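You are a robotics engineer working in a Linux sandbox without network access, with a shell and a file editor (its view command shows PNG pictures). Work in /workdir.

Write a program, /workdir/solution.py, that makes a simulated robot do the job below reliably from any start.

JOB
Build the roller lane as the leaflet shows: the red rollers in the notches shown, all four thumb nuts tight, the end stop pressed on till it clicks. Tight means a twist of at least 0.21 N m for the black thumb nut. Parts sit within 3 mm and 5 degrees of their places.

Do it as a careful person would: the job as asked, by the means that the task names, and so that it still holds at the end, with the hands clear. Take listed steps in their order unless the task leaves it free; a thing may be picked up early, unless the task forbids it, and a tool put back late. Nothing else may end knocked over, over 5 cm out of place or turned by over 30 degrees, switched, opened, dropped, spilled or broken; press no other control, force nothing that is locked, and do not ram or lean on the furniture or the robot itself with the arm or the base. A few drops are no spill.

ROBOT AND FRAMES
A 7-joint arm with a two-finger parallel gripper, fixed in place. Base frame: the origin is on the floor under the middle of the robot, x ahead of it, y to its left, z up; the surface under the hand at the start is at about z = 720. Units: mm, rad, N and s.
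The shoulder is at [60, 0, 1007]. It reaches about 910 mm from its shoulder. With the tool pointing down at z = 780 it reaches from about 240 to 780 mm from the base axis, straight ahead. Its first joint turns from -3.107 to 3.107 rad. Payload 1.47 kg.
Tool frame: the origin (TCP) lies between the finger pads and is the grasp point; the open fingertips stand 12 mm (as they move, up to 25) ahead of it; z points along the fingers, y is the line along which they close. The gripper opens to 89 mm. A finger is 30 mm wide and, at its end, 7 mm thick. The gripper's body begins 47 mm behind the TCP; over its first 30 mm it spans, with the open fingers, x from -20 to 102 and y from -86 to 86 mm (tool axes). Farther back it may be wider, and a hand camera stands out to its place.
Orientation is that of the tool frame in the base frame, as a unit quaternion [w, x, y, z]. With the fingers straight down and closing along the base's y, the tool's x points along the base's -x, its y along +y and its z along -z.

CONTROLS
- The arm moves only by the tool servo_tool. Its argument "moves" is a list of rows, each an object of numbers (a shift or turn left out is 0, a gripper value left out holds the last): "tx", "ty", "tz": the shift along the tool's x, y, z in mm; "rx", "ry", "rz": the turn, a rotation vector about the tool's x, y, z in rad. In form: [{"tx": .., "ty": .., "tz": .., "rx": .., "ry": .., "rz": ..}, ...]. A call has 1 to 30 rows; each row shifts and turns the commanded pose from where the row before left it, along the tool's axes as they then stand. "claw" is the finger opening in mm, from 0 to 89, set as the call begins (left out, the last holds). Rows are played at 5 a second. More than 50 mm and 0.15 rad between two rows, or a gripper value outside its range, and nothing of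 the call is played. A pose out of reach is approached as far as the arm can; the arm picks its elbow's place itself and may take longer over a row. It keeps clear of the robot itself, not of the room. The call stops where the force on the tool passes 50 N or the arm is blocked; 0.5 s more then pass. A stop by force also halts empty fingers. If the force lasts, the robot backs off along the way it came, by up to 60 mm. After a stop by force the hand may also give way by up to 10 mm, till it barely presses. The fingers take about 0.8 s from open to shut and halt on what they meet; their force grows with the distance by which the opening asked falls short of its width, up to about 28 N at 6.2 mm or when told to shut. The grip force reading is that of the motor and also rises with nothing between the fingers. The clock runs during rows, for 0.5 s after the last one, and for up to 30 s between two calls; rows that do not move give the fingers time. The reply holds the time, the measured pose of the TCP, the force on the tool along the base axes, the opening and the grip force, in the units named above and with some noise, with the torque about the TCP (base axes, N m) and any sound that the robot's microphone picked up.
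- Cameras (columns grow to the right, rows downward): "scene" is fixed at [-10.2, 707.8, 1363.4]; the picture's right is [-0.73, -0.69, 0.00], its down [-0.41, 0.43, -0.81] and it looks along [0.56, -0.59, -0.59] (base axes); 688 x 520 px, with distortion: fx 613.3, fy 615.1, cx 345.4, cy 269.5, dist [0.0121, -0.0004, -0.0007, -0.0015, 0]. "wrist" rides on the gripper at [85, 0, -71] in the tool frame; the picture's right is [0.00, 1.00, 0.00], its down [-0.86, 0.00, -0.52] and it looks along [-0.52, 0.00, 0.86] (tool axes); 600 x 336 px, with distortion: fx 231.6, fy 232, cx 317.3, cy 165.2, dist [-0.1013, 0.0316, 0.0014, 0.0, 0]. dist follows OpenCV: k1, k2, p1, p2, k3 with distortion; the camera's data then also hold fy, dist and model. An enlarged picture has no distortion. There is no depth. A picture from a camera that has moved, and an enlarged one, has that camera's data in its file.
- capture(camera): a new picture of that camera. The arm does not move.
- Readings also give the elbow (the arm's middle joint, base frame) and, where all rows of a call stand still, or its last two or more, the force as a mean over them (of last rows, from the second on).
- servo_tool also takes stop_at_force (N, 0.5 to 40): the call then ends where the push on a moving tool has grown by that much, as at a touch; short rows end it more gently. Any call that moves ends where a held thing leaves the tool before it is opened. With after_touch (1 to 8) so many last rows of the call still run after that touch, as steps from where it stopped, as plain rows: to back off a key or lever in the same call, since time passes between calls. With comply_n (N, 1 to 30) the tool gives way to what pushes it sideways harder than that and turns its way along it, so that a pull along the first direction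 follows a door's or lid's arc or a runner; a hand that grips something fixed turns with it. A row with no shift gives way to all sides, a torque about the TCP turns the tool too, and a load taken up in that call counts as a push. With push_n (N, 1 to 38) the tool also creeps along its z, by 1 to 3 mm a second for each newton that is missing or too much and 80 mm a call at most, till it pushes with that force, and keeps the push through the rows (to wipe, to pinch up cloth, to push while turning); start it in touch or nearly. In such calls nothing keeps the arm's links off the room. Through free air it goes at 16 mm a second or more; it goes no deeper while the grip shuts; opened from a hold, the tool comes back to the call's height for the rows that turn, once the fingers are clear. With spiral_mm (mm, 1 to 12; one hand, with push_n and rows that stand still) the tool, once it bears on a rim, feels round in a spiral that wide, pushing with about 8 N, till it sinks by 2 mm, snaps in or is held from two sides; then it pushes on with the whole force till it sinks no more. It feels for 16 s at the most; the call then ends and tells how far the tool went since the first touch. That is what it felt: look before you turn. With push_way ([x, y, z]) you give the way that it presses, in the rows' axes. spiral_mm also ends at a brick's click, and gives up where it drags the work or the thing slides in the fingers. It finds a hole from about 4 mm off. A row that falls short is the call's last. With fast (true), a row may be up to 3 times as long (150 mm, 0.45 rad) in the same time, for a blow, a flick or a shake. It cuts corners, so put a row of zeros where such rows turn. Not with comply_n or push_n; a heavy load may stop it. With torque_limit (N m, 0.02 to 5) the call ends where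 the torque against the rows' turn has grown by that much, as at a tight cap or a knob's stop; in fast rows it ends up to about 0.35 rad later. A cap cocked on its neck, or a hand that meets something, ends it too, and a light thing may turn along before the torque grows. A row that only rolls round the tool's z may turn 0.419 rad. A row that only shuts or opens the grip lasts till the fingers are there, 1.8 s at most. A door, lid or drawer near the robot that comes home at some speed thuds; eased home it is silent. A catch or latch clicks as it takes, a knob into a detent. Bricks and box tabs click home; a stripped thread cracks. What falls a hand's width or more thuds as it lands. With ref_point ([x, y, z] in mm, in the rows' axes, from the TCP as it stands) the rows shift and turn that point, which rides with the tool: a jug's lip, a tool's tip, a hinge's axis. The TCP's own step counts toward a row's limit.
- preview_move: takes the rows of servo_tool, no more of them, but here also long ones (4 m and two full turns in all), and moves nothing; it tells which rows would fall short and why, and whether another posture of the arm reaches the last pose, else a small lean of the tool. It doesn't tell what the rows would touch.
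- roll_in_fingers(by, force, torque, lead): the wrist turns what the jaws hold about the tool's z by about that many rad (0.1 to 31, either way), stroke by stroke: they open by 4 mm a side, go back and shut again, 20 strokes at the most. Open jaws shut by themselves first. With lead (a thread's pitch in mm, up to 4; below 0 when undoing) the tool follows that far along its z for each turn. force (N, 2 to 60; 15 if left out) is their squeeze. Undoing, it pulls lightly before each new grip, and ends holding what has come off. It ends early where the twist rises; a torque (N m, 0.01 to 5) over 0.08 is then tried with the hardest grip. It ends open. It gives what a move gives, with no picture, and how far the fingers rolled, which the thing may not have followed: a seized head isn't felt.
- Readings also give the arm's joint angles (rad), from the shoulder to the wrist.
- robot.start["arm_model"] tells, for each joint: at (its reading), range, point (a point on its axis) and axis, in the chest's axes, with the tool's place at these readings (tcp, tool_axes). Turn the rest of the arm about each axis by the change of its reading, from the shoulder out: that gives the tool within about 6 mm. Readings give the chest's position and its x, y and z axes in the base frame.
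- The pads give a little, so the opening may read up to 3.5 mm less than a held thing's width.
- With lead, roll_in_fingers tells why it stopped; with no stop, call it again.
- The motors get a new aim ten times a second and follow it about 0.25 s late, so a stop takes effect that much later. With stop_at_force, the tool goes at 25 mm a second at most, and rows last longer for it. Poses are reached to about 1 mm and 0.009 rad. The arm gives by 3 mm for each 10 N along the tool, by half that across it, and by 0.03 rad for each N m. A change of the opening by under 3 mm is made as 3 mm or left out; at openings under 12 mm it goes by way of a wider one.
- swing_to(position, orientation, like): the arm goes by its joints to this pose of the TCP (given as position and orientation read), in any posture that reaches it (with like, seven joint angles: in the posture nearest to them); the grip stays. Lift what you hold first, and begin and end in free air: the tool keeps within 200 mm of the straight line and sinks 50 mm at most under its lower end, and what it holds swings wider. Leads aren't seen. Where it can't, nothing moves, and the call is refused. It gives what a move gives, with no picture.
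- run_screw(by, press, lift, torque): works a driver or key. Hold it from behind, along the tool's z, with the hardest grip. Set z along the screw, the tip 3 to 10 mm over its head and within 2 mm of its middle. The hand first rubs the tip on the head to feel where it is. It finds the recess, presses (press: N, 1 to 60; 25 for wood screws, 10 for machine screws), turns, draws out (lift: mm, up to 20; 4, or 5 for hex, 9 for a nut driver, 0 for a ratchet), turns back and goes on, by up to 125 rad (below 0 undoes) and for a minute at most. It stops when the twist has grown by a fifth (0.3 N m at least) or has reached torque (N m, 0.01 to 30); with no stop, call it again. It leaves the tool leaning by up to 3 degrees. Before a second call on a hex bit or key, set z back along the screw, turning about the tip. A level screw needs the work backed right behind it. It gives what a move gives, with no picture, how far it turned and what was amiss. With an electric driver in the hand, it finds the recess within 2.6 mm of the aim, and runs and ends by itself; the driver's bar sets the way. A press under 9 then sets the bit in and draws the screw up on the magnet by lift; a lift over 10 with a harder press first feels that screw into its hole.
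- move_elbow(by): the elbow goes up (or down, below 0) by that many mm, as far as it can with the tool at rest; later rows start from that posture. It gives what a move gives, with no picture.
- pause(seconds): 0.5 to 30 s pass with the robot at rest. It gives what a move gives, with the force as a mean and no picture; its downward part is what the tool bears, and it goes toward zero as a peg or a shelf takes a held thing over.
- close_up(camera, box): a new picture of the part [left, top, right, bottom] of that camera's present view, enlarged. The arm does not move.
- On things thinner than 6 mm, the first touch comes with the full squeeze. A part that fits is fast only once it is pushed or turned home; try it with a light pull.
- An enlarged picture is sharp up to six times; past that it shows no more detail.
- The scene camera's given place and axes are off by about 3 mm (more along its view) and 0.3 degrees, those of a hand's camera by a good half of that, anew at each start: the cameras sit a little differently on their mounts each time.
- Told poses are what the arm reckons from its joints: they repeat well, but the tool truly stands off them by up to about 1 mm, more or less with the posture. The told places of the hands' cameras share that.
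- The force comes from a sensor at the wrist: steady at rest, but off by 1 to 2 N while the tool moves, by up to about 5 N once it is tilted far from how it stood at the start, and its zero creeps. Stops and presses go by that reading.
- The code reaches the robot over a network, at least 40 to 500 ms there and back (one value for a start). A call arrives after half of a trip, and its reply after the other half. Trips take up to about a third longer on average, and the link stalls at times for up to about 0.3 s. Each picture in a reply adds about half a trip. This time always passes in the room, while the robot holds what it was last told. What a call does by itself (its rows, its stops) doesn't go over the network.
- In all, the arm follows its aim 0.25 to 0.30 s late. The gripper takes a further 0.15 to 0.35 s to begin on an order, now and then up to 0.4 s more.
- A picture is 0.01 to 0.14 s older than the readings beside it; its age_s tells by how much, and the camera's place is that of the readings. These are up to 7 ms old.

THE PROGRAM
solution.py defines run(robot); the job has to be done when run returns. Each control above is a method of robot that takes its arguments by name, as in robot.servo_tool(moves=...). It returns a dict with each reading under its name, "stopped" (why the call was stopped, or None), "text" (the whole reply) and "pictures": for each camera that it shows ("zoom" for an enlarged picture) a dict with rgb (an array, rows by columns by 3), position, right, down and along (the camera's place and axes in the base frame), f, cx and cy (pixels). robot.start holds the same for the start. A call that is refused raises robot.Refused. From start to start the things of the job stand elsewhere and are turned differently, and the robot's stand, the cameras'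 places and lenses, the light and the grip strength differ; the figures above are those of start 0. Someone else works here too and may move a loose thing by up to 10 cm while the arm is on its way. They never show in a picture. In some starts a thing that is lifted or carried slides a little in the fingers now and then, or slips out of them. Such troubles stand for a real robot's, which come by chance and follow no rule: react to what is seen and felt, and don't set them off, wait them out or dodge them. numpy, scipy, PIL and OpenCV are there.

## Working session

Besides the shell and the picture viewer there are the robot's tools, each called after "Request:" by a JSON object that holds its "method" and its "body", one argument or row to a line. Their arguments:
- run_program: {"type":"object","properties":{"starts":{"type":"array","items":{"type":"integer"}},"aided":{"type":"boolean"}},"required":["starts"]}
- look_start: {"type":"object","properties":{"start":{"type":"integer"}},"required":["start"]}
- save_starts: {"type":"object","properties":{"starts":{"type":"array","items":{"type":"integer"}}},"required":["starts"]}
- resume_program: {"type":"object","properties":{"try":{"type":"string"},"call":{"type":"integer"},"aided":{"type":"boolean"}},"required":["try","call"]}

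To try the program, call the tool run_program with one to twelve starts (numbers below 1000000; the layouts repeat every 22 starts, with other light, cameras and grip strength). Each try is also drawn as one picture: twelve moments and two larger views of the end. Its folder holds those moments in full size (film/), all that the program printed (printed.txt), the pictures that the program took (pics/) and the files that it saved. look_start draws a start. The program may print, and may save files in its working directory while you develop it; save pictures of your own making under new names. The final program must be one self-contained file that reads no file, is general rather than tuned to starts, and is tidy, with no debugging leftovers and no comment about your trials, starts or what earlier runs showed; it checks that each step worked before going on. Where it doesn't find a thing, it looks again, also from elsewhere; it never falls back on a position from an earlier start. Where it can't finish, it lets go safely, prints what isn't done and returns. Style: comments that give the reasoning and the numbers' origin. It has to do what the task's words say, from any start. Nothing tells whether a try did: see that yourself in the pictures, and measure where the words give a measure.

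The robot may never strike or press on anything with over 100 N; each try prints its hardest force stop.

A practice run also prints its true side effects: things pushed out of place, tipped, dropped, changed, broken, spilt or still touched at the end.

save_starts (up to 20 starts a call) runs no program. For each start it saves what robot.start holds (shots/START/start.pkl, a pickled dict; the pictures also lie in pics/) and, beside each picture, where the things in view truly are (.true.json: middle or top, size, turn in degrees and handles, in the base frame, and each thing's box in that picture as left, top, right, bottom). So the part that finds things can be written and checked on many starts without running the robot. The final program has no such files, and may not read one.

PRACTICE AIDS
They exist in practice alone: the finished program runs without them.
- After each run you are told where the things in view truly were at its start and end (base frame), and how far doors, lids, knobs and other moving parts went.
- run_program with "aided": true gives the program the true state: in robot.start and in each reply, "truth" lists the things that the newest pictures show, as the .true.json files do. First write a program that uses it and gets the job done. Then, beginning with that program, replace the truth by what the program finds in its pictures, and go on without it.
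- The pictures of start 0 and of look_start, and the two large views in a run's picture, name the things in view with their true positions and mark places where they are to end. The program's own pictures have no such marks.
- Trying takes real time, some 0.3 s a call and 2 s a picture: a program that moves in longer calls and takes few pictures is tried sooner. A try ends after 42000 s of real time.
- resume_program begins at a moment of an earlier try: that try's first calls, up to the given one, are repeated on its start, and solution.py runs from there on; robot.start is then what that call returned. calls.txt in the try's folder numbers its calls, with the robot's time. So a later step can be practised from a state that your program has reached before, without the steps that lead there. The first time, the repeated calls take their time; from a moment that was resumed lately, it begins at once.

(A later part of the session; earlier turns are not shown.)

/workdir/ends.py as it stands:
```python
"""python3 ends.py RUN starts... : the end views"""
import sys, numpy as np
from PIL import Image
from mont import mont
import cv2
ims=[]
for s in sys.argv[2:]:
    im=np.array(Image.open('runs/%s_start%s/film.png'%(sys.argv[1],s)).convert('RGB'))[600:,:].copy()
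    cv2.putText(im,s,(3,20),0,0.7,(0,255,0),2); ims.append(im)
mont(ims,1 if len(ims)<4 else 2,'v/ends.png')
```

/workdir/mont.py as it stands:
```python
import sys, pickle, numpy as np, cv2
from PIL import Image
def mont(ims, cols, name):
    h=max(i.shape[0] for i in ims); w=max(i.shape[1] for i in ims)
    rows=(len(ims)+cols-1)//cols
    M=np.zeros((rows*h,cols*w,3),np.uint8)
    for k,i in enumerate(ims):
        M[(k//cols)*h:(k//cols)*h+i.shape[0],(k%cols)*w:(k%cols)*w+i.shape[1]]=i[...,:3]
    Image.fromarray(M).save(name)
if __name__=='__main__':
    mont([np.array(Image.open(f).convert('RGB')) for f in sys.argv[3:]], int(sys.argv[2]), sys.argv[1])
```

Request:
{"method": "run_program", "body": {
  "starts": [112,113,114,115,116,117,118,119,120,121]
}}

```text
start 112: the program ran to its end; ended at 2067 s after 829 calls; force stops 0; side effects: none; picture: runs/046_start112/film.png
truly, at the start (base frame, mm): notched rail middle [459.0, 20.0, 740.0], turned -90.0 degrees; yellow guide middle [377.0, 20.0, 734.0], turned -90.0 degrees; notched rail middle [418.0, 20.0, 740.0], turned -90.0 degrees; yellow guide middle [337.0, 20.0, 734.0], turned -90.0 degrees; white roller middle [461.0, 360.0, 738.0], turned -90.0 degrees; red brake roller middle [513.0, -320.0, 738.0], turned -90.0 degrees; white roller middle [329.0, 432.0, 738.0], turned -83.0 degrees; white roller middle [409.0, -320.0, 738.0], turned -90.0 degrees; red brake roller middle [513.0, 360.0, 738.0], turned -90.0 degrees; white roller middle [565.0, -320.0, 738.0], turned -90.0 degrees; white roller middle [384.0, 386.0, 738.0], turned 84.0 degrees; white roller middle [461.0, -320.0, 738.0], turned -90.0 degrees; white roller middle [565.0, 360.0, 738.0], turned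 -90.0 degrees; white roller middle [357.0, -320.0, 738.0], turned -90.0 degrees; black thumb nut middle [610.0, 293.0, 734.0], turned -155.0 degrees; black thumb nut middle [670.0, 302.0, 731.0], turned -107.0 degrees
truly, at the end (base frame, mm): notched rail middle [645.0, 20.0, 746.0], turned -90.0 degrees; yellow guide middle [645.0, 20.0, 768.0], turned -90.0 degrees; notched rail middle [502.0, 21.0, 746.0], turned -90.0 degrees; yellow guide middle [503.0, 20.0, 768.0], turned -90.0 degrees; white roller middle [574.0, 77.0, 751.0], turned 180.0 degrees; red brake roller middle [574.0, 40.0, 751.0], turned 0.0 degrees; white roller middle [573.0, -151.0, 751.0], turned 180.0 degrees; white roller middle [573.0, 2.0, 751.0], turned 0.0 degrees; red brake roller middle [572.0, 154.0, 751.0], turned 180.0 degrees; white roller middle [574.0, 116.0, 751.0], turned 0.0 degrees; white roller middle [573.0, -112.0, 751.0], turned 0.0 degrees; white roller middle [573.0, -36.0, 751.0], turned 0.0 degrees; white roller middle [574.0, 191.0, 751.0], turned 180.0 degrees; white roller middle [573.0, -74.0, 751.0], turned 0.0 degrees; black thumb nut middle [503.0, 225.0, 784.0], turned 177.0 degrees; black thumb nut middle [645.0, 225.0, 784.0], turned 145.0 degrees
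end stop: it slipped out of the fingers
The lane is built.

start 113: the program ran to its end; ended at 1977 s after 736 calls; force stops 0; side effects: none; picture: runs/046_start113/film.png
truly, at the start (base frame, mm): notched rail middle [409.0, 70.0, 740.0], turned -90.0 degrees; yellow guide middle [327.0, 70.0, 734.0], turned -90.0 degrees; notched rail middle [368.0, 70.0, 740.0], turned -90.0 degrees; yellow guide middle [257.0, 23.0, 728.0], turned -89.0 degrees; white roller middle [411.0, 410.0, 738.0], turned -90.0 degrees; red brake roller middle [463.0, -270.0, 738.0], turned -90.0 degrees; white roller middle [310.0, 475.0, 738.0], turned 83.0 degrees; white roller middle [359.0, -270.0, 738.0], turned -90.0 degrees; red brake roller middle [463.0, 410.0, 738.0], turned -90.0 degrees; white roller middle [515.0, -270.0, 738.0], turned -90.0 degrees; white roller middle [359.0, 410.0, 738.0], turned -90.0 degrees; white roller middle [411.0, -270.0, 738.0], turned -90.0 degrees; white roller middle [515.0, 410.0, 738.0], turned -90.0 degrees; white roller middle [282.0, -306.0, 738.0], turned -112.0 degrees; black thumb nut middle [590.0, 408.0, 734.0], turned 119.0 degrees; black thumb nut middle [623.0, 339.0, 728.0], turned -74.0 degrees
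truly, at the end (base frame, mm): notched rail middle [452.0, 71.0, 746.0], turned -90.0 degrees; yellow guide middle [595.0, 70.0, 768.0], turned -90.0 degrees; notched rail middle [594.0, 71.0, 746.0], turned -90.0 degrees; yellow guide middle [452.0, 71.0, 768.0], turned -90.0 degrees; white roller middle [522.0, -24.0, 751.0], turned 180.0 degrees; red brake roller middle [524.0, 90.0, 751.0], turned 0.0 degrees; white roller middle [522.0, -101.0, 751.0], turned 0.0 degrees; white roller middle [523.0, 52.0, 751.0], turned 0.0 degrees; red brake roller middle [524.0, 204.0, 751.0], turned 180.0 degrees; white roller middle [523.0, 166.0, 751.0], turned 0.0 degrees; white roller middle [522.0, -62.0, 751.0], turned 180.0 degrees; white roller middle [524.0, 128.0, 751.0], turned 0.0 degrees; white roller middle [523.0, 242.0, 751.0], turned 180.0 degrees; white roller middle [523.0, 14.0, 751.0], turned 0.0 degrees; black thumb nut middle [453.0, 275.0, 784.0], turned 62.0 degrees; black thumb nut middle [595.0, 275.0, 784.0], turned 157.0 degrees
The lane is built.

start 114: the program ran to its end; ended at 2116 s after 806 calls; force stops 0; side effects: none; picture: runs/046_start114/film.png
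truly, at the start (base frame, mm): notched rail middle [509.0, 70.0, 740.0], turned -90.0 degrees; yellow guide middle [427.0, 70.0, 734.0], turned -90.0 degrees; notched rail middle [468.0, 70.0, 740.0], turned -90.0 degrees; yellow guide middle [387.0, 70.0, 734.0], turned -90.0 degrees; white roller middle [511.0, 410.0, 738.0], turned -90.0 degrees; red brake roller middle [563.0, -270.0, 738.0], turned -90.0 degrees; white roller middle [407.0, 410.0, 738.0], turned -90.0 degrees; white roller middle [459.0, -270.0, 738.0], turned -90.0 degrees; red brake roller middle [562.0, 460.0, 738.0], turned -83.0 degrees; white roller middle [703.0, -318.0, 738.0], turned -4.0 degrees; white roller middle [459.0, 410.0, 738.0], turned -90.0 degrees; white roller middle [511.0, -270.0, 738.0], turned -90.0 degrees; white roller middle [615.0, 410.0, 738.0], turned -90.0 degrees; white roller middle [407.0, -270.0, 738.0], turned -90.0 degrees; black thumb nut middle [697.0, 416.0, 734.0], turned 6.0 degrees; black thumb nut middle [723.0, 374.0, 728.0], turned -179.0 degrees
truly, at the end (base frame, mm): notched rail middle [696.0, 69.0, 746.0], turned -90.0 degrees; yellow guide middle [695.0, 69.0, 768.0], turned -90.0 degrees; notched rail middle [553.0, 69.0, 746.0], turned -90.0 degrees; yellow guide middle [554.0, 70.0, 768.0], turned -90.0 degrees; white roller middle [624.0, 240.0, 751.0], turned -180.0 degrees; red brake roller middle [624.0, 89.0, 751.0], turned 0.0 degrees; white roller middle [623.0, -63.0, 751.0], turned -180.0 degrees; white roller middle [624.0, 50.0, 751.0], turned 0.0 degrees; red brake roller middle [624.0, 202.0, 751.0], turned -180.0 degrees; white roller middle [624.0, -25.0, 751.0], turned 0.0 degrees; white roller middle [624.0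, -102.0, 751.0], turned -180.0 degrees; white roller middle [624.0, 127.0, 751.0], turned 0.0 degrees; white roller middle [625.0, 164.0, 751.0], turned -180.0 degrees; white roller middle [624.0, 13.0, 751.0], turned 0.0 degrees; black thumb nut middle [695.0, 274.0, 784.0], turned -44.0 degrees; black thumb nut middle [695.0, -136.0, 784.0], turned 140.0 degrees
The lane is built.

start 115: the program ran to its end; ended at 2466 s after 894 calls; force stops 0; side effects: none; picture: runs/046_start115/film.png
truly, at the start (base frame, mm): notched rail middle [509.0, -130.0, 740.0], turned -90.0 degrees; yellow guide middle [427.0, -130.0, 734.0], turned -90.0 degrees; notched rail middle [468.0, -130.0, 740.0], turned -90.0 degrees; yellow guide middle [387.0, -130.0, 734.0], turned -90.0 degrees; white roller middle [511.0, 210.0, 738.0], turned -90.0 degrees; red brake roller middle [563.0, -470.0, 738.0], turned -90.0 degrees; white roller middle [352.0, 230.0, 732.0], turned 91.0 degrees; white roller middle [459.0, -470.0, 738.0], turned -90.0 degrees; red brake roller middle [563.0, 210.0, 738.0], turned -90.0 degrees; white roller middle [684.0, -520.0, 738.0], turned -158.0 degrees; white roller middle [459.0, 210.0, 738.0], turned -90.0 degrees; white roller middle [511.0, -470.0, 738.0], turned -90.0 degrees; white roller middle [615.0, 210.0, 738.0], turned -90.0 degrees; white roller middle [384.0, -504.0, 738.0], turned 93.0 degrees; black thumb nut middle [677.0, 142.0, 734.0], turned -90.0 degrees; black thumb nut middle [677.0, 202.0, 734.0], turned -90.0 degrees
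truly, at the end (base frame, mm): notched rail middle [695.0, -131.0, 746.0], turned -90.0 degrees; yellow guide middle [694.0, -130.0, 768.0], turned -90.0 degrees; notched rail middle [552.0, -131.0, 746.0], turned -90.0 degrees; yellow guide middle [552.0, -130.0, 768.0], turned -90.0 degrees; white roller middle [624.0, -36.0, 751.0], turned 180.0 degrees; red brake roller middle [622.0, 3.0, 751.0], turned 0.0 degrees; white roller middle [624.0, -302.0, 751.0], turned 0.0 degrees; white roller middle [624.0, -225.0, 751.0], turned 0.0 degrees; red brake roller middle [623.0, -112.0, 751.0], turned 180.0 degrees; white roller middle [624.0, -187.0, 751.0], turned 180.0 degrees; white roller middle [622.0, -73.0, 751.0], turned 180.0 degrees; white roller middle [623.0, -150.0, 751.0], turned 0.0 degrees; white roller middle [624.0, 40.0, 751.0], turned 180.0 degrees; white roller middle [623.0, -264.0, 751.0], turned 180.0 degrees; black thumb nut middle [553.0, 75.0, 784.0], turned -99.0 degrees; black thumb nut middle [695.0, 74.0, 784.0], turned -163.0 degrees
red roller: something is in its way
red roller: it slipped out of the fingers
The lane is built.

start 116: the program ran to its end; ended at 2184 s after 702 calls; force stops 0; side effects: none; picture: runs/046_start116/film.png
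truly, at the start (base frame, mm): notched rail middle [459.0, 20.0, 740.0], turned -90.0 degrees; yellow guide middle [377.0, 20.0, 734.0], turned -90.0 degrees; notched rail middle [418.0, 20.0, 740.0], turned -90.0 degrees; yellow guide middle [337.0, 20.0, 734.0], turned -90.0 degrees; white roller middle [461.0, 360.0, 738.0], turned -90.0 degrees; red brake roller middle [513.0, -320.0, 738.0], turned -90.0 degrees; white roller middle [329.0, 395.0, 738.0], turned -61.0 degrees; white roller middle [409.0, -320.0, 738.0], turned -90.0 degrees; red brake roller middle [504.0, 488.0, 732.0], turned -178.0 degrees; white roller middle [635.0, -385.0, 738.0], turned 34.0 degrees; white roller middle [409.0, 360.0, 738.0], turned -90.0 degrees; white roller middle [461.0, -320.0, 738.0], turned -90.0 degrees; white roller middle [565.0, 360.0, 738.0], turned -90.0 degrees; white roller middle [357.0, -320.0, 738.0], turned -90.0 degrees; black thumb nut middle [673.0, 293.0, 731.0], turned -134.0 degrees; black thumb nut middle [627.0, 352.0, 734.0], turned -90.0 degrees
truly, at the end (base frame, mm): notched rail middle [502.0, 20.0, 746.0], turned -90.0 degrees; yellow guide middle [643.0, 21.0, 768.0], turned -90.0 degrees; notched rail middle [643.0, 20.0, 746.0], turned -90.0 degrees; yellow guide middle [502.0, 20.0, 768.0], turned -90.0 degrees; white roller middle [573.0, 116.0, 751.0], turned -180.0 degrees; red brake roller middle [572.0, 40.0, 751.0], turned 0.0 degrees; white roller middle [573.0, -151.0, 751.0], turned 0.0 degrees; white roller middle [572.0, -75.0, 751.0], turned 0.0 degrees; red brake roller middle [571.0, 154.0, 751.0], turned -180.0 degrees; white roller middle [572.0, -112.0, 751.0], turned 0.0 degrees; white roller middle [572.0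, 76.0, 751.0], turned -180.0 degrees; white roller middle [572.0, 2.0, 751.0], turned 0.0 degrees; white roller middle [571.0, 192.0, 751.0], turned -180.0 degrees; white roller middle [573.0, -36.0, 751.0], turned 0.0 degrees; black thumb nut middle [642.0, 225.0, 784.0], turned 105.0 degrees; black thumb nut middle [500.0, 224.0, 784.0], turned -115.0 degrees
The lane is built.

start 117: the program ran to its end; ended at 1948 s after 758 calls; force stops 0; side effects: none; picture: runs/046_start117/film.png
truly, at the start (base frame, mm): notched rail middle [409.0, -80.0, 740.0], turned -90.0 degrees; yellow guide middle [327.0, -80.0, 734.0], turned -90.0 degrees; notched rail middle [368.0, -80.0, 740.0], turned -90.0 degrees; yellow guide middle [287.0, -80.0, 734.0], turned -90.0 degrees; white roller middle [411.0, 260.0, 738.0], turned -90.0 degrees; red brake roller middle [463.0, -420.0, 738.0], turned -90.0 degrees; white roller middle [307.0, 260.0, 738.0], turned -90.0 degrees; white roller middle [359.0, -420.0, 738.0], turned -90.0 degrees; red brake roller middle [463.0, 260.0, 738.0], turned -90.0 degrees; white roller middle [515.0, -420.0, 738.0], turned -90.0 degrees; white roller middle [359.0, 260.0, 738.0], turned -90.0 degrees; white roller middle [411.0, -420.0, 738.0], turned -90.0 degrees; white roller middle [515.0, 260.0, 738.0], turned -90.0 degrees; white roller middle [287.0, -492.0, 738.0], turned -80.0 degrees; black thumb nut middle [622.0, 187.0, 731.0], turned -26.0 degrees; black thumb nut middle [577.0, 252.0, 734.0], turned -90.0 degrees
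truly, at the end (base frame, mm): notched rail middle [453.0, -80.0, 746.0], turned -90.0 degrees; yellow guide middle [596.0, -81.0, 768.0], turned -90.0 degrees; notched rail middle [595.0, -80.0, 746.0], turned -90.0 degrees; yellow guide middle [453.0, -80.0, 768.0], turned -90.0 degrees; white roller middle [524.0, -212.0, 751.0], turned 180.0 degrees; red brake roller middle [525.0, -61.0, 751.0], turned 0.0 degrees; white roller middle [524.0, -136.0, 751.0], turned 180.0 degrees; white roller middle [524.0, -98.0, 751.0], turned 0.0 degrees; red brake roller middle [525.0, 54.0, 751.0], turned 180.0 degrees; white roller middle [525.0, 15.0, 751.0], turned 0.0 degrees; white roller middle [524.0, -174.0, 751.0], turned 180.0 degrees; white roller middle [524.0, -23.0, 751.0], turned 0.0 degrees; white roller middle [525.0, 92.0, 751.0], turned 180.0 degrees; white roller middle [523.0, -251.0, 751.0], turned 0.0 degrees; black thumb nut middle [595.0, 125.0, 784.0], turned -126.0 degrees; black thumb nut middle [453.0, 125.0, 784.0], turned -148.0 degrees
The lane is built.

start 118: the program ran to its end; ended at 2144 s after 829 calls; force stops 0; side effects: none; picture: runs/046_start118/film.png
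truly, at the start (base frame, mm): notched rail middle [409.0, 20.0, 740.0], turned -90.0 degrees; yellow guide middle [327.0, 20.0, 734.0], turned -90.0 degrees; notched rail middle [368.0, 20.0, 740.0], turned -90.0 degrees; yellow guide middle [287.0, 20.0, 734.0], turned -90.0 degrees; white roller middle [411.0, 360.0, 738.0], turned -90.0 degrees; red brake roller middle [463.0, -320.0, 738.0], turned -90.0 degrees; white roller middle [282.0, 411.0, 738.0], turned 81.0 degrees; white roller middle [359.0, -320.0, 738.0], turned -90.0 degrees; red brake roller middle [463.0, 360.0, 738.0], turned -90.0 degrees; white roller middle [515.0, -320.0, 738.0], turned -90.0 degrees; white roller middle [359.0, 360.0, 738.0], turned -90.0 degrees; white roller middle [411.0, -320.0, 738.0], turned -90.0 degrees; white roller middle [515.0, 360.0, 738.0], turned -90.0 degrees; white roller middle [307.0, -320.0, 738.0], turned -90.0 degrees; black thumb nut middle [570.0, 360.0, 734.0], turned 63.0 degrees; black thumb nut middle [623.0, 372.0, 731.0], turned -14.0 degrees
truly, at the end (base frame, mm): notched rail middle [595.0, 21.0, 746.0], turned -90.0 degrees; yellow guide middle [595.0, 21.0, 768.0], turned -90.0 degrees; notched rail middle [453.0, 20.0, 746.0], turned -90.0 degrees; yellow guide middle [453.0, 20.0, 768.0], turned -90.0 degrees; white roller middle [523.0, 78.0, 751.0], turned -180.0 degrees; red brake roller middle [524.0, 40.0, 751.0], turned 0.0 degrees; white roller middle [524.0, -150.0, 751.0], turned 0.0 degrees; white roller middle [523.0, -36.0, 751.0], turned 0.0 degrees; red brake roller middle [523.0, 154.0, 751.0], turned -180.0 degrees; white roller middle [523.0, 116.0, 751.0], turned 0.0 degrees; white roller middle [524.0,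 -112.0, 751.0], turned -180.0 degrees; white roller middle [523.0, 2.0, 751.0], turned 0.0 degrees; white roller middle [523.0, 192.0, 751.0], turned -180.0 degrees; white roller middle [524.0, -74.0, 751.0], turned 0.0 degrees; black thumb nut middle [595.0, -185.0, 784.0], turned -39.0 degrees; black thumb nut middle [594.0, 225.0, 784.0], turned -136.0 degrees
The lane is built.

start 119: the program ran to its end; ended at 2169 s after 823 calls; force stops 0; side effects: none; picture: runs/046_start119/film.png
truly, at the start (base frame, mm): notched rail middle [509.0, -30.0, 740.0], turned -90.0 degrees; yellow guide middle [427.0, -30.0, 734.0], turned -90.0 degrees; notched rail middle [468.0, -30.0, 740.0], turned -90.0 degrees; yellow guide middle [387.0, -30.0, 734.0], turned -90.0 degrees; white roller middle [511.0, 310.0, 738.0], turned -90.0 degrees; red brake roller middle [563.0, -370.0, 738.0], turned -90.0 degrees; white roller middle [336.0, 302.0, 732.0], turned 96.0 degrees; white roller middle [459.0, -370.0, 738.0], turned -90.0 degrees; red brake roller middle [563.0, 310.0, 738.0], turned -90.0 degrees; white roller middle [615.0, -370.0, 738.0], turned -90.0 degrees; white roller middle [438.0, 407.0, 736.0], turned 119.0 degrees; white roller middle [511.0, -370.0, 738.0], turned -90.0 degrees; white roller middle [615.0, 310.0, 738.0], turned -90.0 degrees; white roller middle [407.0, -370.0, 738.0], turned -90.0 degrees; black thumb nut middle [677.0, 242.0, 734.0], turned -90.0 degrees; black thumb nut middle [709.0, 304.0, 734.0], turned -32.0 degrees
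truly, at the end (base frame, mm): notched rail middle [695.0, -30.0, 746.0], turned -90.0 degrees; yellow guide middle [695.0, -31.0, 768.0], turned -90.0 degrees; notched rail middle [552.0, -30.0, 746.0], turned -90.0 degrees; yellow guide middle [552.0, -30.0, 768.0], turned -90.0 degrees; white roller middle [622.0, -125.0, 751.0], turned 180.0 degrees; red brake roller middle [622.0, -11.0, 751.0], turned 0.0 degrees; white roller middle [622.0, -201.0, 751.0], turned 0.0 degrees; white roller middle [624.0, -49.0, 751.0], turned 0.0 degrees; red brake roller middle [624.0, 103.0, 751.0], turned 180.0 degrees; white roller middle [623.0, 65.0, 751.0], turned 0.0 degrees; white roller middle [622.0, -163.0, 751.0], turned 180.0 degrees; white roller middle [623.0, 27.0, 751.0], turned 0.0 degrees; white roller middle [623.0, 140.0, 751.0], turned 180.0 degrees; white roller middle [622.0, -87.0, 751.0], turned 0.0 degrees; black thumb nut middle [553.0, 175.0, 784.0], turned -134.0 degrees; black thumb nut middle [695.0, 175.0, 784.0], turned -90.0 degrees
white roller: none is to be seen
white roller: none is to be seen
white roller: none is to be seen
The lane is built.

start 120: the program ran to its end; ended at 2110 s after 736 calls; force stops 0; side effects: none; picture: runs/046_start120/film.png
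truly, at the start (base frame, mm): notched rail middle [409.0, 20.0, 740.0], turned -90.0 degrees; yellow guide middle [327.0, 20.0, 734.0], turned -90.0 degrees; notched rail middle [368.0, 20.0, 740.0], turned -90.0 degrees; yellow guide middle [287.0, 20.0, 734.0], turned -90.0 degrees; white roller middle [421.0, 515.0, 732.0], turned 178.0 degrees; red brake roller middle [463.0, -320.0, 738.0], turned -90.0 degrees; white roller middle [307.0, 360.0, 738.0], turned -90.0 degrees; white roller middle [359.0, -320.0, 738.0], turned -90.0 degrees; red brake roller middle [463.0, 360.0, 738.0], turned -90.0 degrees; white roller middle [515.0, -320.0, 738.0], turned -90.0 degrees; white roller middle [359.0, 360.0, 738.0], turned -90.0 degrees; white roller middle [411.0, -320.0, 738.0], turned -90.0 degrees; white roller middle [515.0, 360.0, 738.0], turned -90.0 degrees; white roller middle [307.0, -320.0, 738.0], turned -90.0 degrees; black thumb nut middle [621.0, 291.0, 731.0], turned 76.0 degrees; black thumb nut middle [568.0, 313.0, 734.0], turned -24.0 degrees
truly, at the end (base frame, mm): notched rail middle [594.0, 19.0, 746.0], turned -90.0 degrees; yellow guide middle [595.0, 20.0, 768.0], turned -90.0 degrees; notched rail middle [453.0, 20.0, 746.0], turned -90.0 degrees; yellow guide middle [453.0, 20.0, 768.0], turned -90.0 degrees; white roller middle [523.0, -151.0, 751.0], turned 180.0 degrees; red brake roller middle [524.0, 39.0, 751.0], turned 0.0 degrees; white roller middle [524.0, -113.0, 751.0], turned 180.0 degrees; white roller middle [524.0, -75.0, 751.0], turned 0.0 degrees; red brake roller middle [523.0, 153.0, 751.0], turned 180.0 degrees; white roller middle [524.0, 115.0, 751.0], turned 0.0 degrees; white roller middle [524.0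, 76.0, 751.0], turned 180.0 degrees; white roller middle [523.0, 1.0, 751.0], turned 0.0 degrees; white roller middle [524.0, 190.0, 751.0], turned 180.0 degrees; white roller middle [524.0, -38.0, 751.0], turned 0.0 degrees; black thumb nut middle [595.0, 225.0, 784.0], turned -49.0 degrees; black thumb nut middle [453.0, 225.0, 784.0], turned -44.0 degrees
The lane is built.

start 121: the program ran to its end; ended at 2068 s after 716 calls; force stops 0; side effects: none; picture: runs/046_start121/film.png
truly, at the start (base frame, mm): notched rail middle [509.0, -30.0, 740.0], turned -90.0 degrees; yellow guide middle [427.0, -30.0, 734.0], turned -90.0 degrees; notched rail middle [468.0, -30.0, 740.0], turned -90.0 degrees; yellow guide middle [387.0, -30.0, 734.0], turned -90.0 degrees; white roller middle [511.0, 310.0, 738.0], turned -90.0 degrees; red brake roller middle [563.0, -370.0, 738.0], turned -90.0 degrees; white roller middle [407.0, 310.0, 738.0], turned -90.0 degrees; white roller middle [459.0, -370.0, 738.0], turned -90.0 degrees; red brake roller middle [563.0, 310.0, 738.0], turned -90.0 degrees; white roller middle [615.0, -370.0, 738.0], turned -90.0 degrees; white roller middle [459.0, 310.0, 738.0], turned -90.0 degrees; white roller middle [511.0, -370.0, 738.0], turned -90.0 degrees; white roller middle [615.0, 310.0, 738.0], turned -90.0 degrees; white roller middle [407.0, -370.0, 738.0], turned -90.0 degrees; black thumb nut middle [694.0, 239.0, 734.0], turned -138.0 degrees; black thumb nut middle [665.0, 294.0, 734.0], turned -126.0 degrees
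truly, at the end (base frame, mm): notched rail middle [695.0, -31.0, 746.0], turned -90.0 degrees; yellow guide middle [694.0, -30.0, 768.0], turned -90.0 degrees; notched rail middle [552.0, -31.0, 746.0], turned -90.0 degrees; yellow guide middle [552.0, -30.0, 768.0], turned -90.0 degrees; white roller middle [623.0, 26.0, 751.0], turned 180.0 degrees; red brake roller middle [623.0, -11.0, 751.0], turned 0.0 degrees; white roller middle [624.0, -163.0, 751.0], turned 180.0 degrees; white roller middle [624.0, -87.0, 751.0], turned 0.0 degrees; red brake roller middle [624.0, 103.0, 751.0], turned 180.0 degrees; white roller middle [623.0, 64.0, 751.0], turned 0.0 degrees; white roller middle [622.0, -203.0, 751.0], turned 180.0 degrees; white roller middle [623.0, -49.0, 751.0], turned 0.0 degrees; white roller middle [623.0, 140.0, 751.0], turned -180.0 degrees; white roller middle [623.0, -126.0, 751.0], turned 0.0 degrees; black thumb nut middle [694.0, 174.0, 784.0], turned -166.0 degrees; black thumb nut middle [552.0, 174.0, 784.0], turned -167.0 degrees
The lane is built.
```

```bash
cd /workdir && python3 ends.py 046 112 113 114 115 116 117 && cp v/ends.png v/ends_a.png && python3 ends.py 046 118 119 120 121 && cp v/ends.png v/ends_b.png; cmp runs/046_start121/solution.py solution.py && echo same; echo slips; grep -c "slipped" runs/04[56]_start1*/printed.txt | grep -v ":0"; cat runs/04[56]_start1*/printed.txt | sed 's/^[a-z ]*: //' | sort | uniq -c
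```

```text
same
slips
runs/045_start100/printed.txt:4
runs/045_start102/printed.txt:1
runs/045_start103/printed.txt:2
runs/045_start104/printed.txt:1
runs/045_start110/printed.txt:1
runs/046_start112/printed.txt:1
runs/046_start115/printed.txt:1
     22 The lane is built.
      1 it is no longer where it was
     11 it slipped out of the fingers
      6 none is to be seen
      2 something is in its way
      3 the arm fell short
      2 the fingers missed it
      1 the hand had no room to grip it
```

View /workdir/v/ends_a.png

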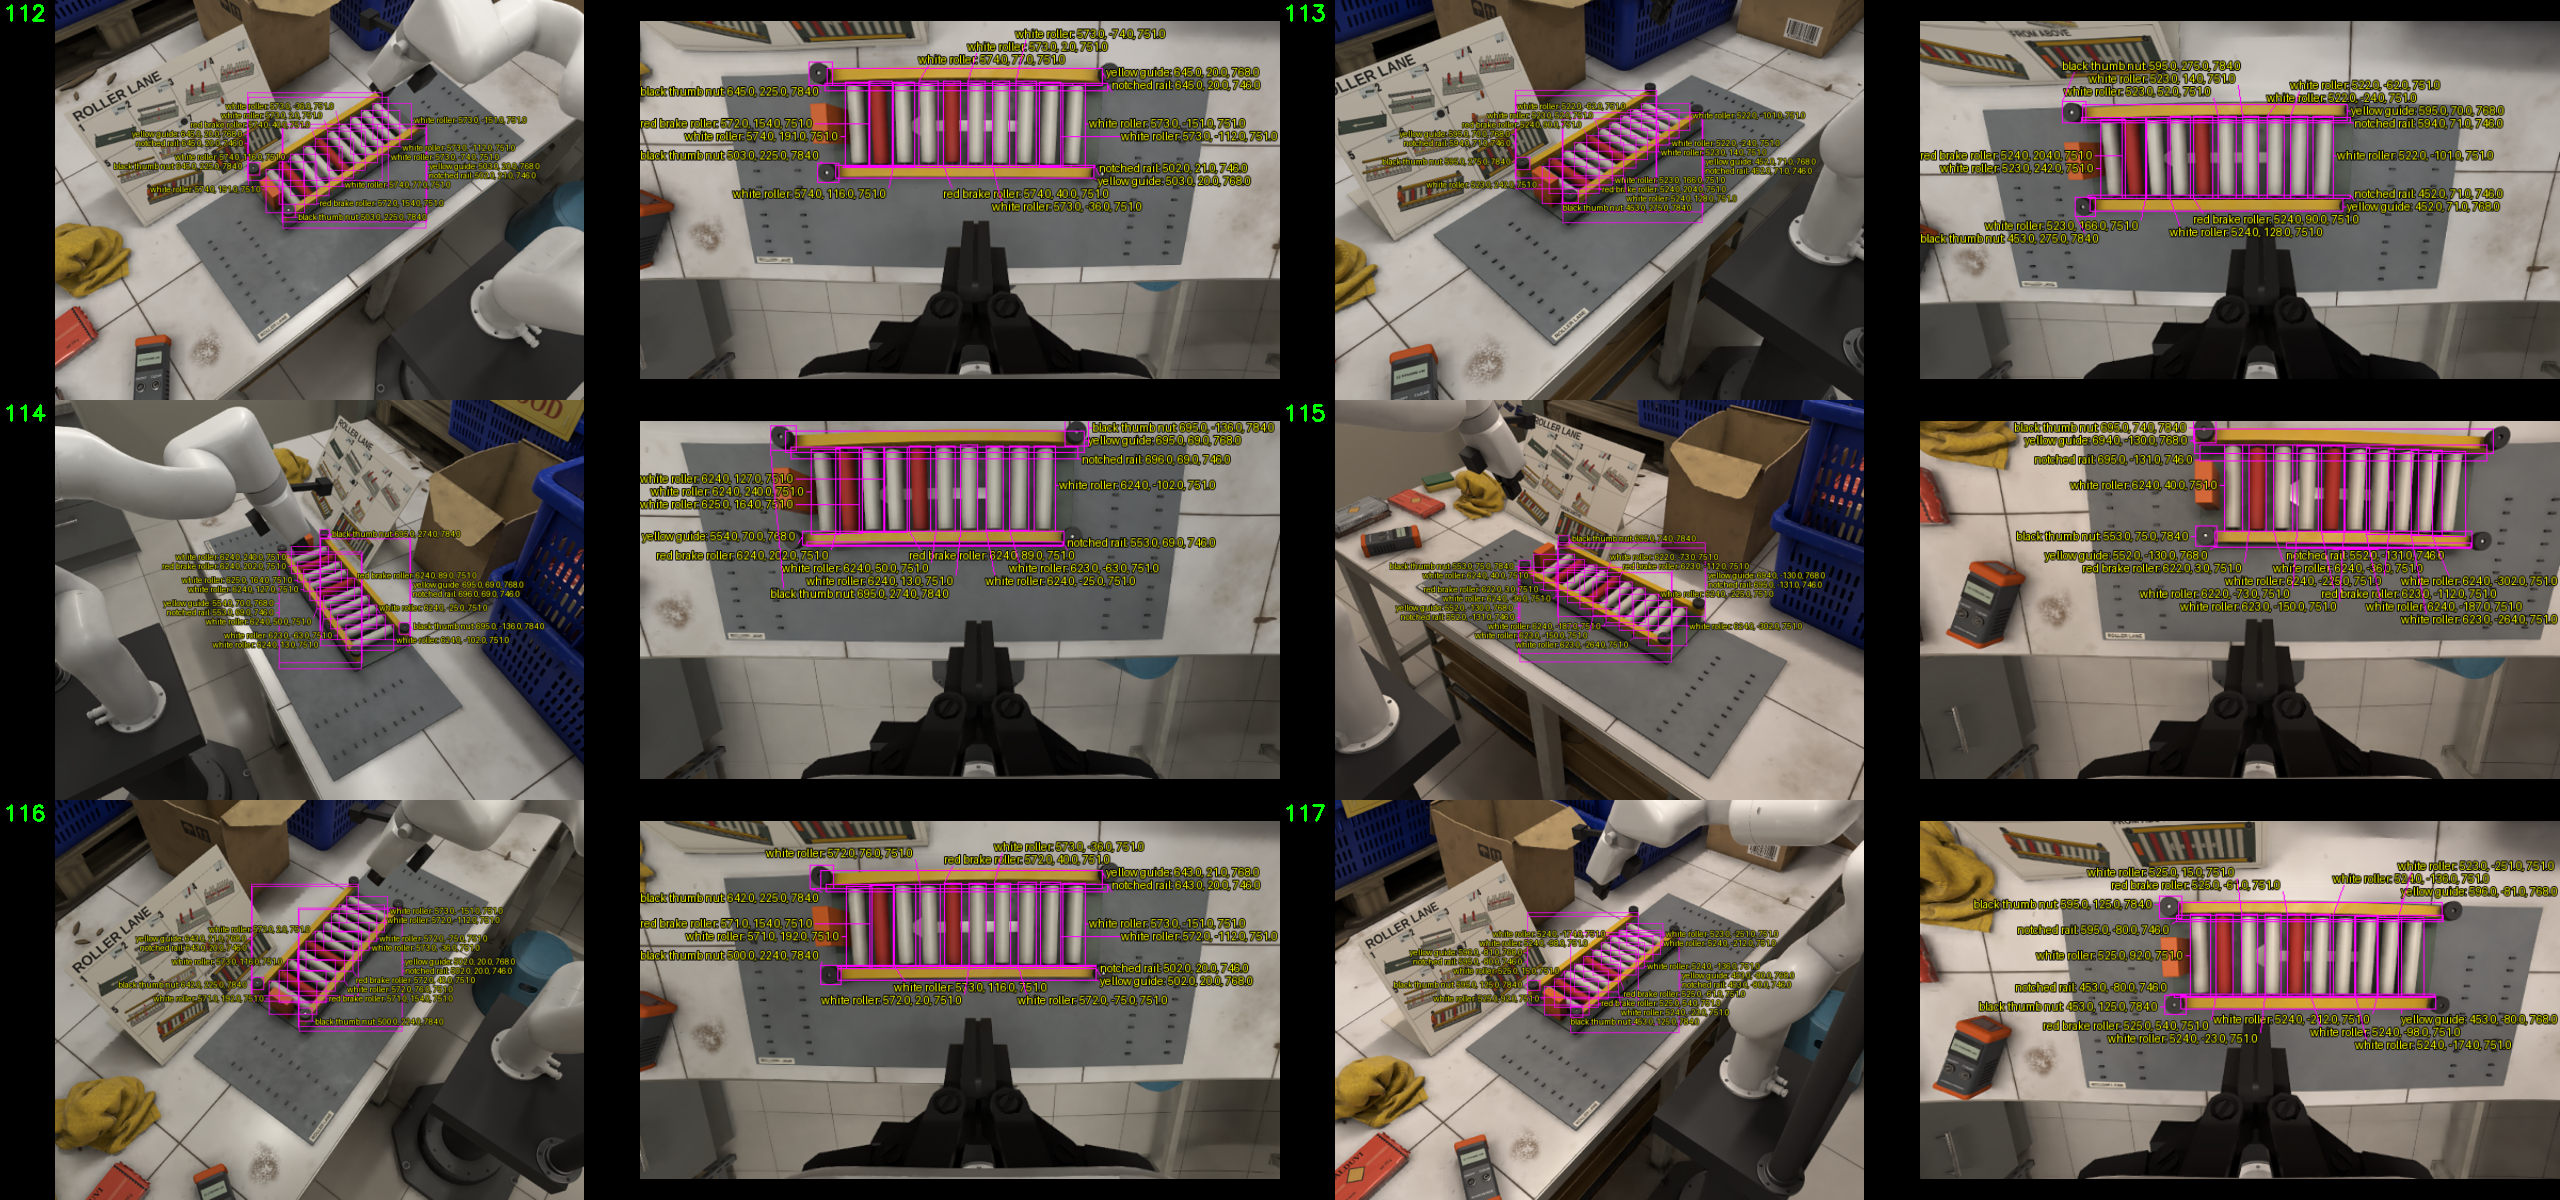

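View /workdir/v/ends_b.png

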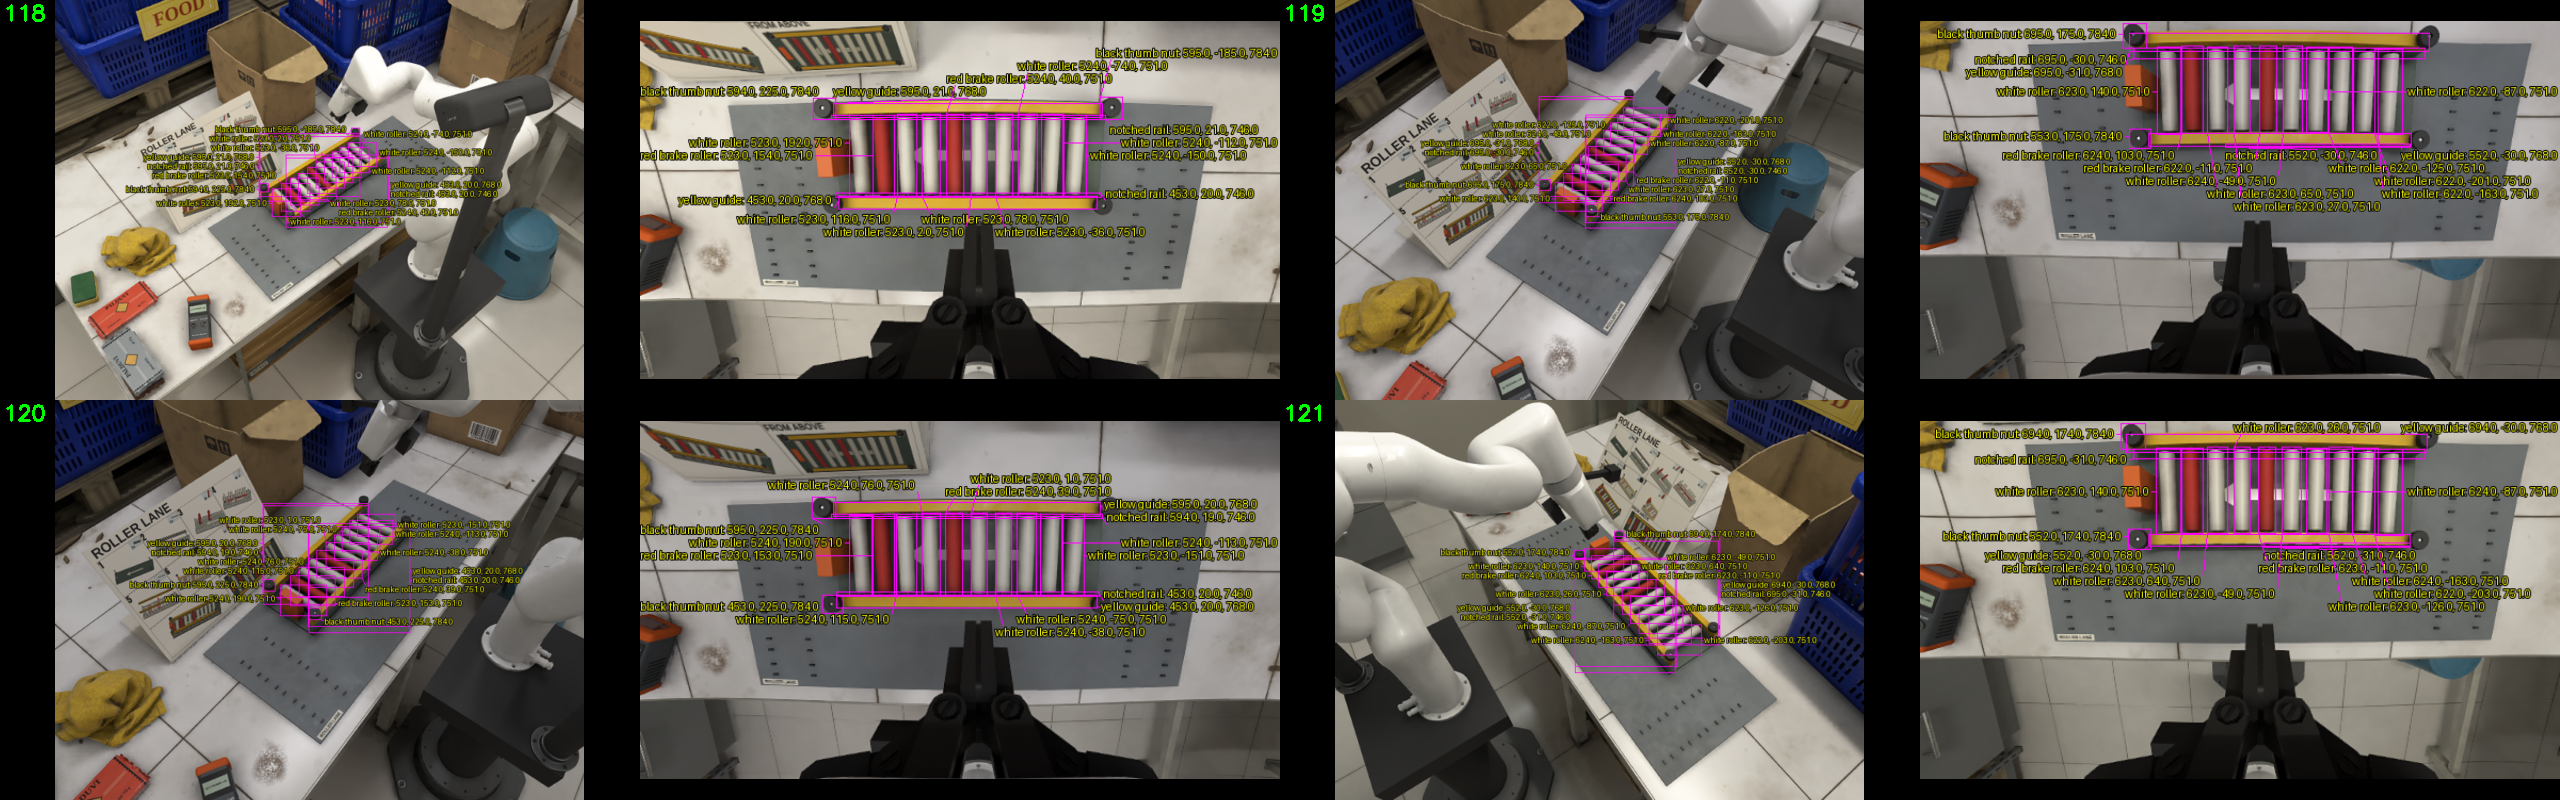

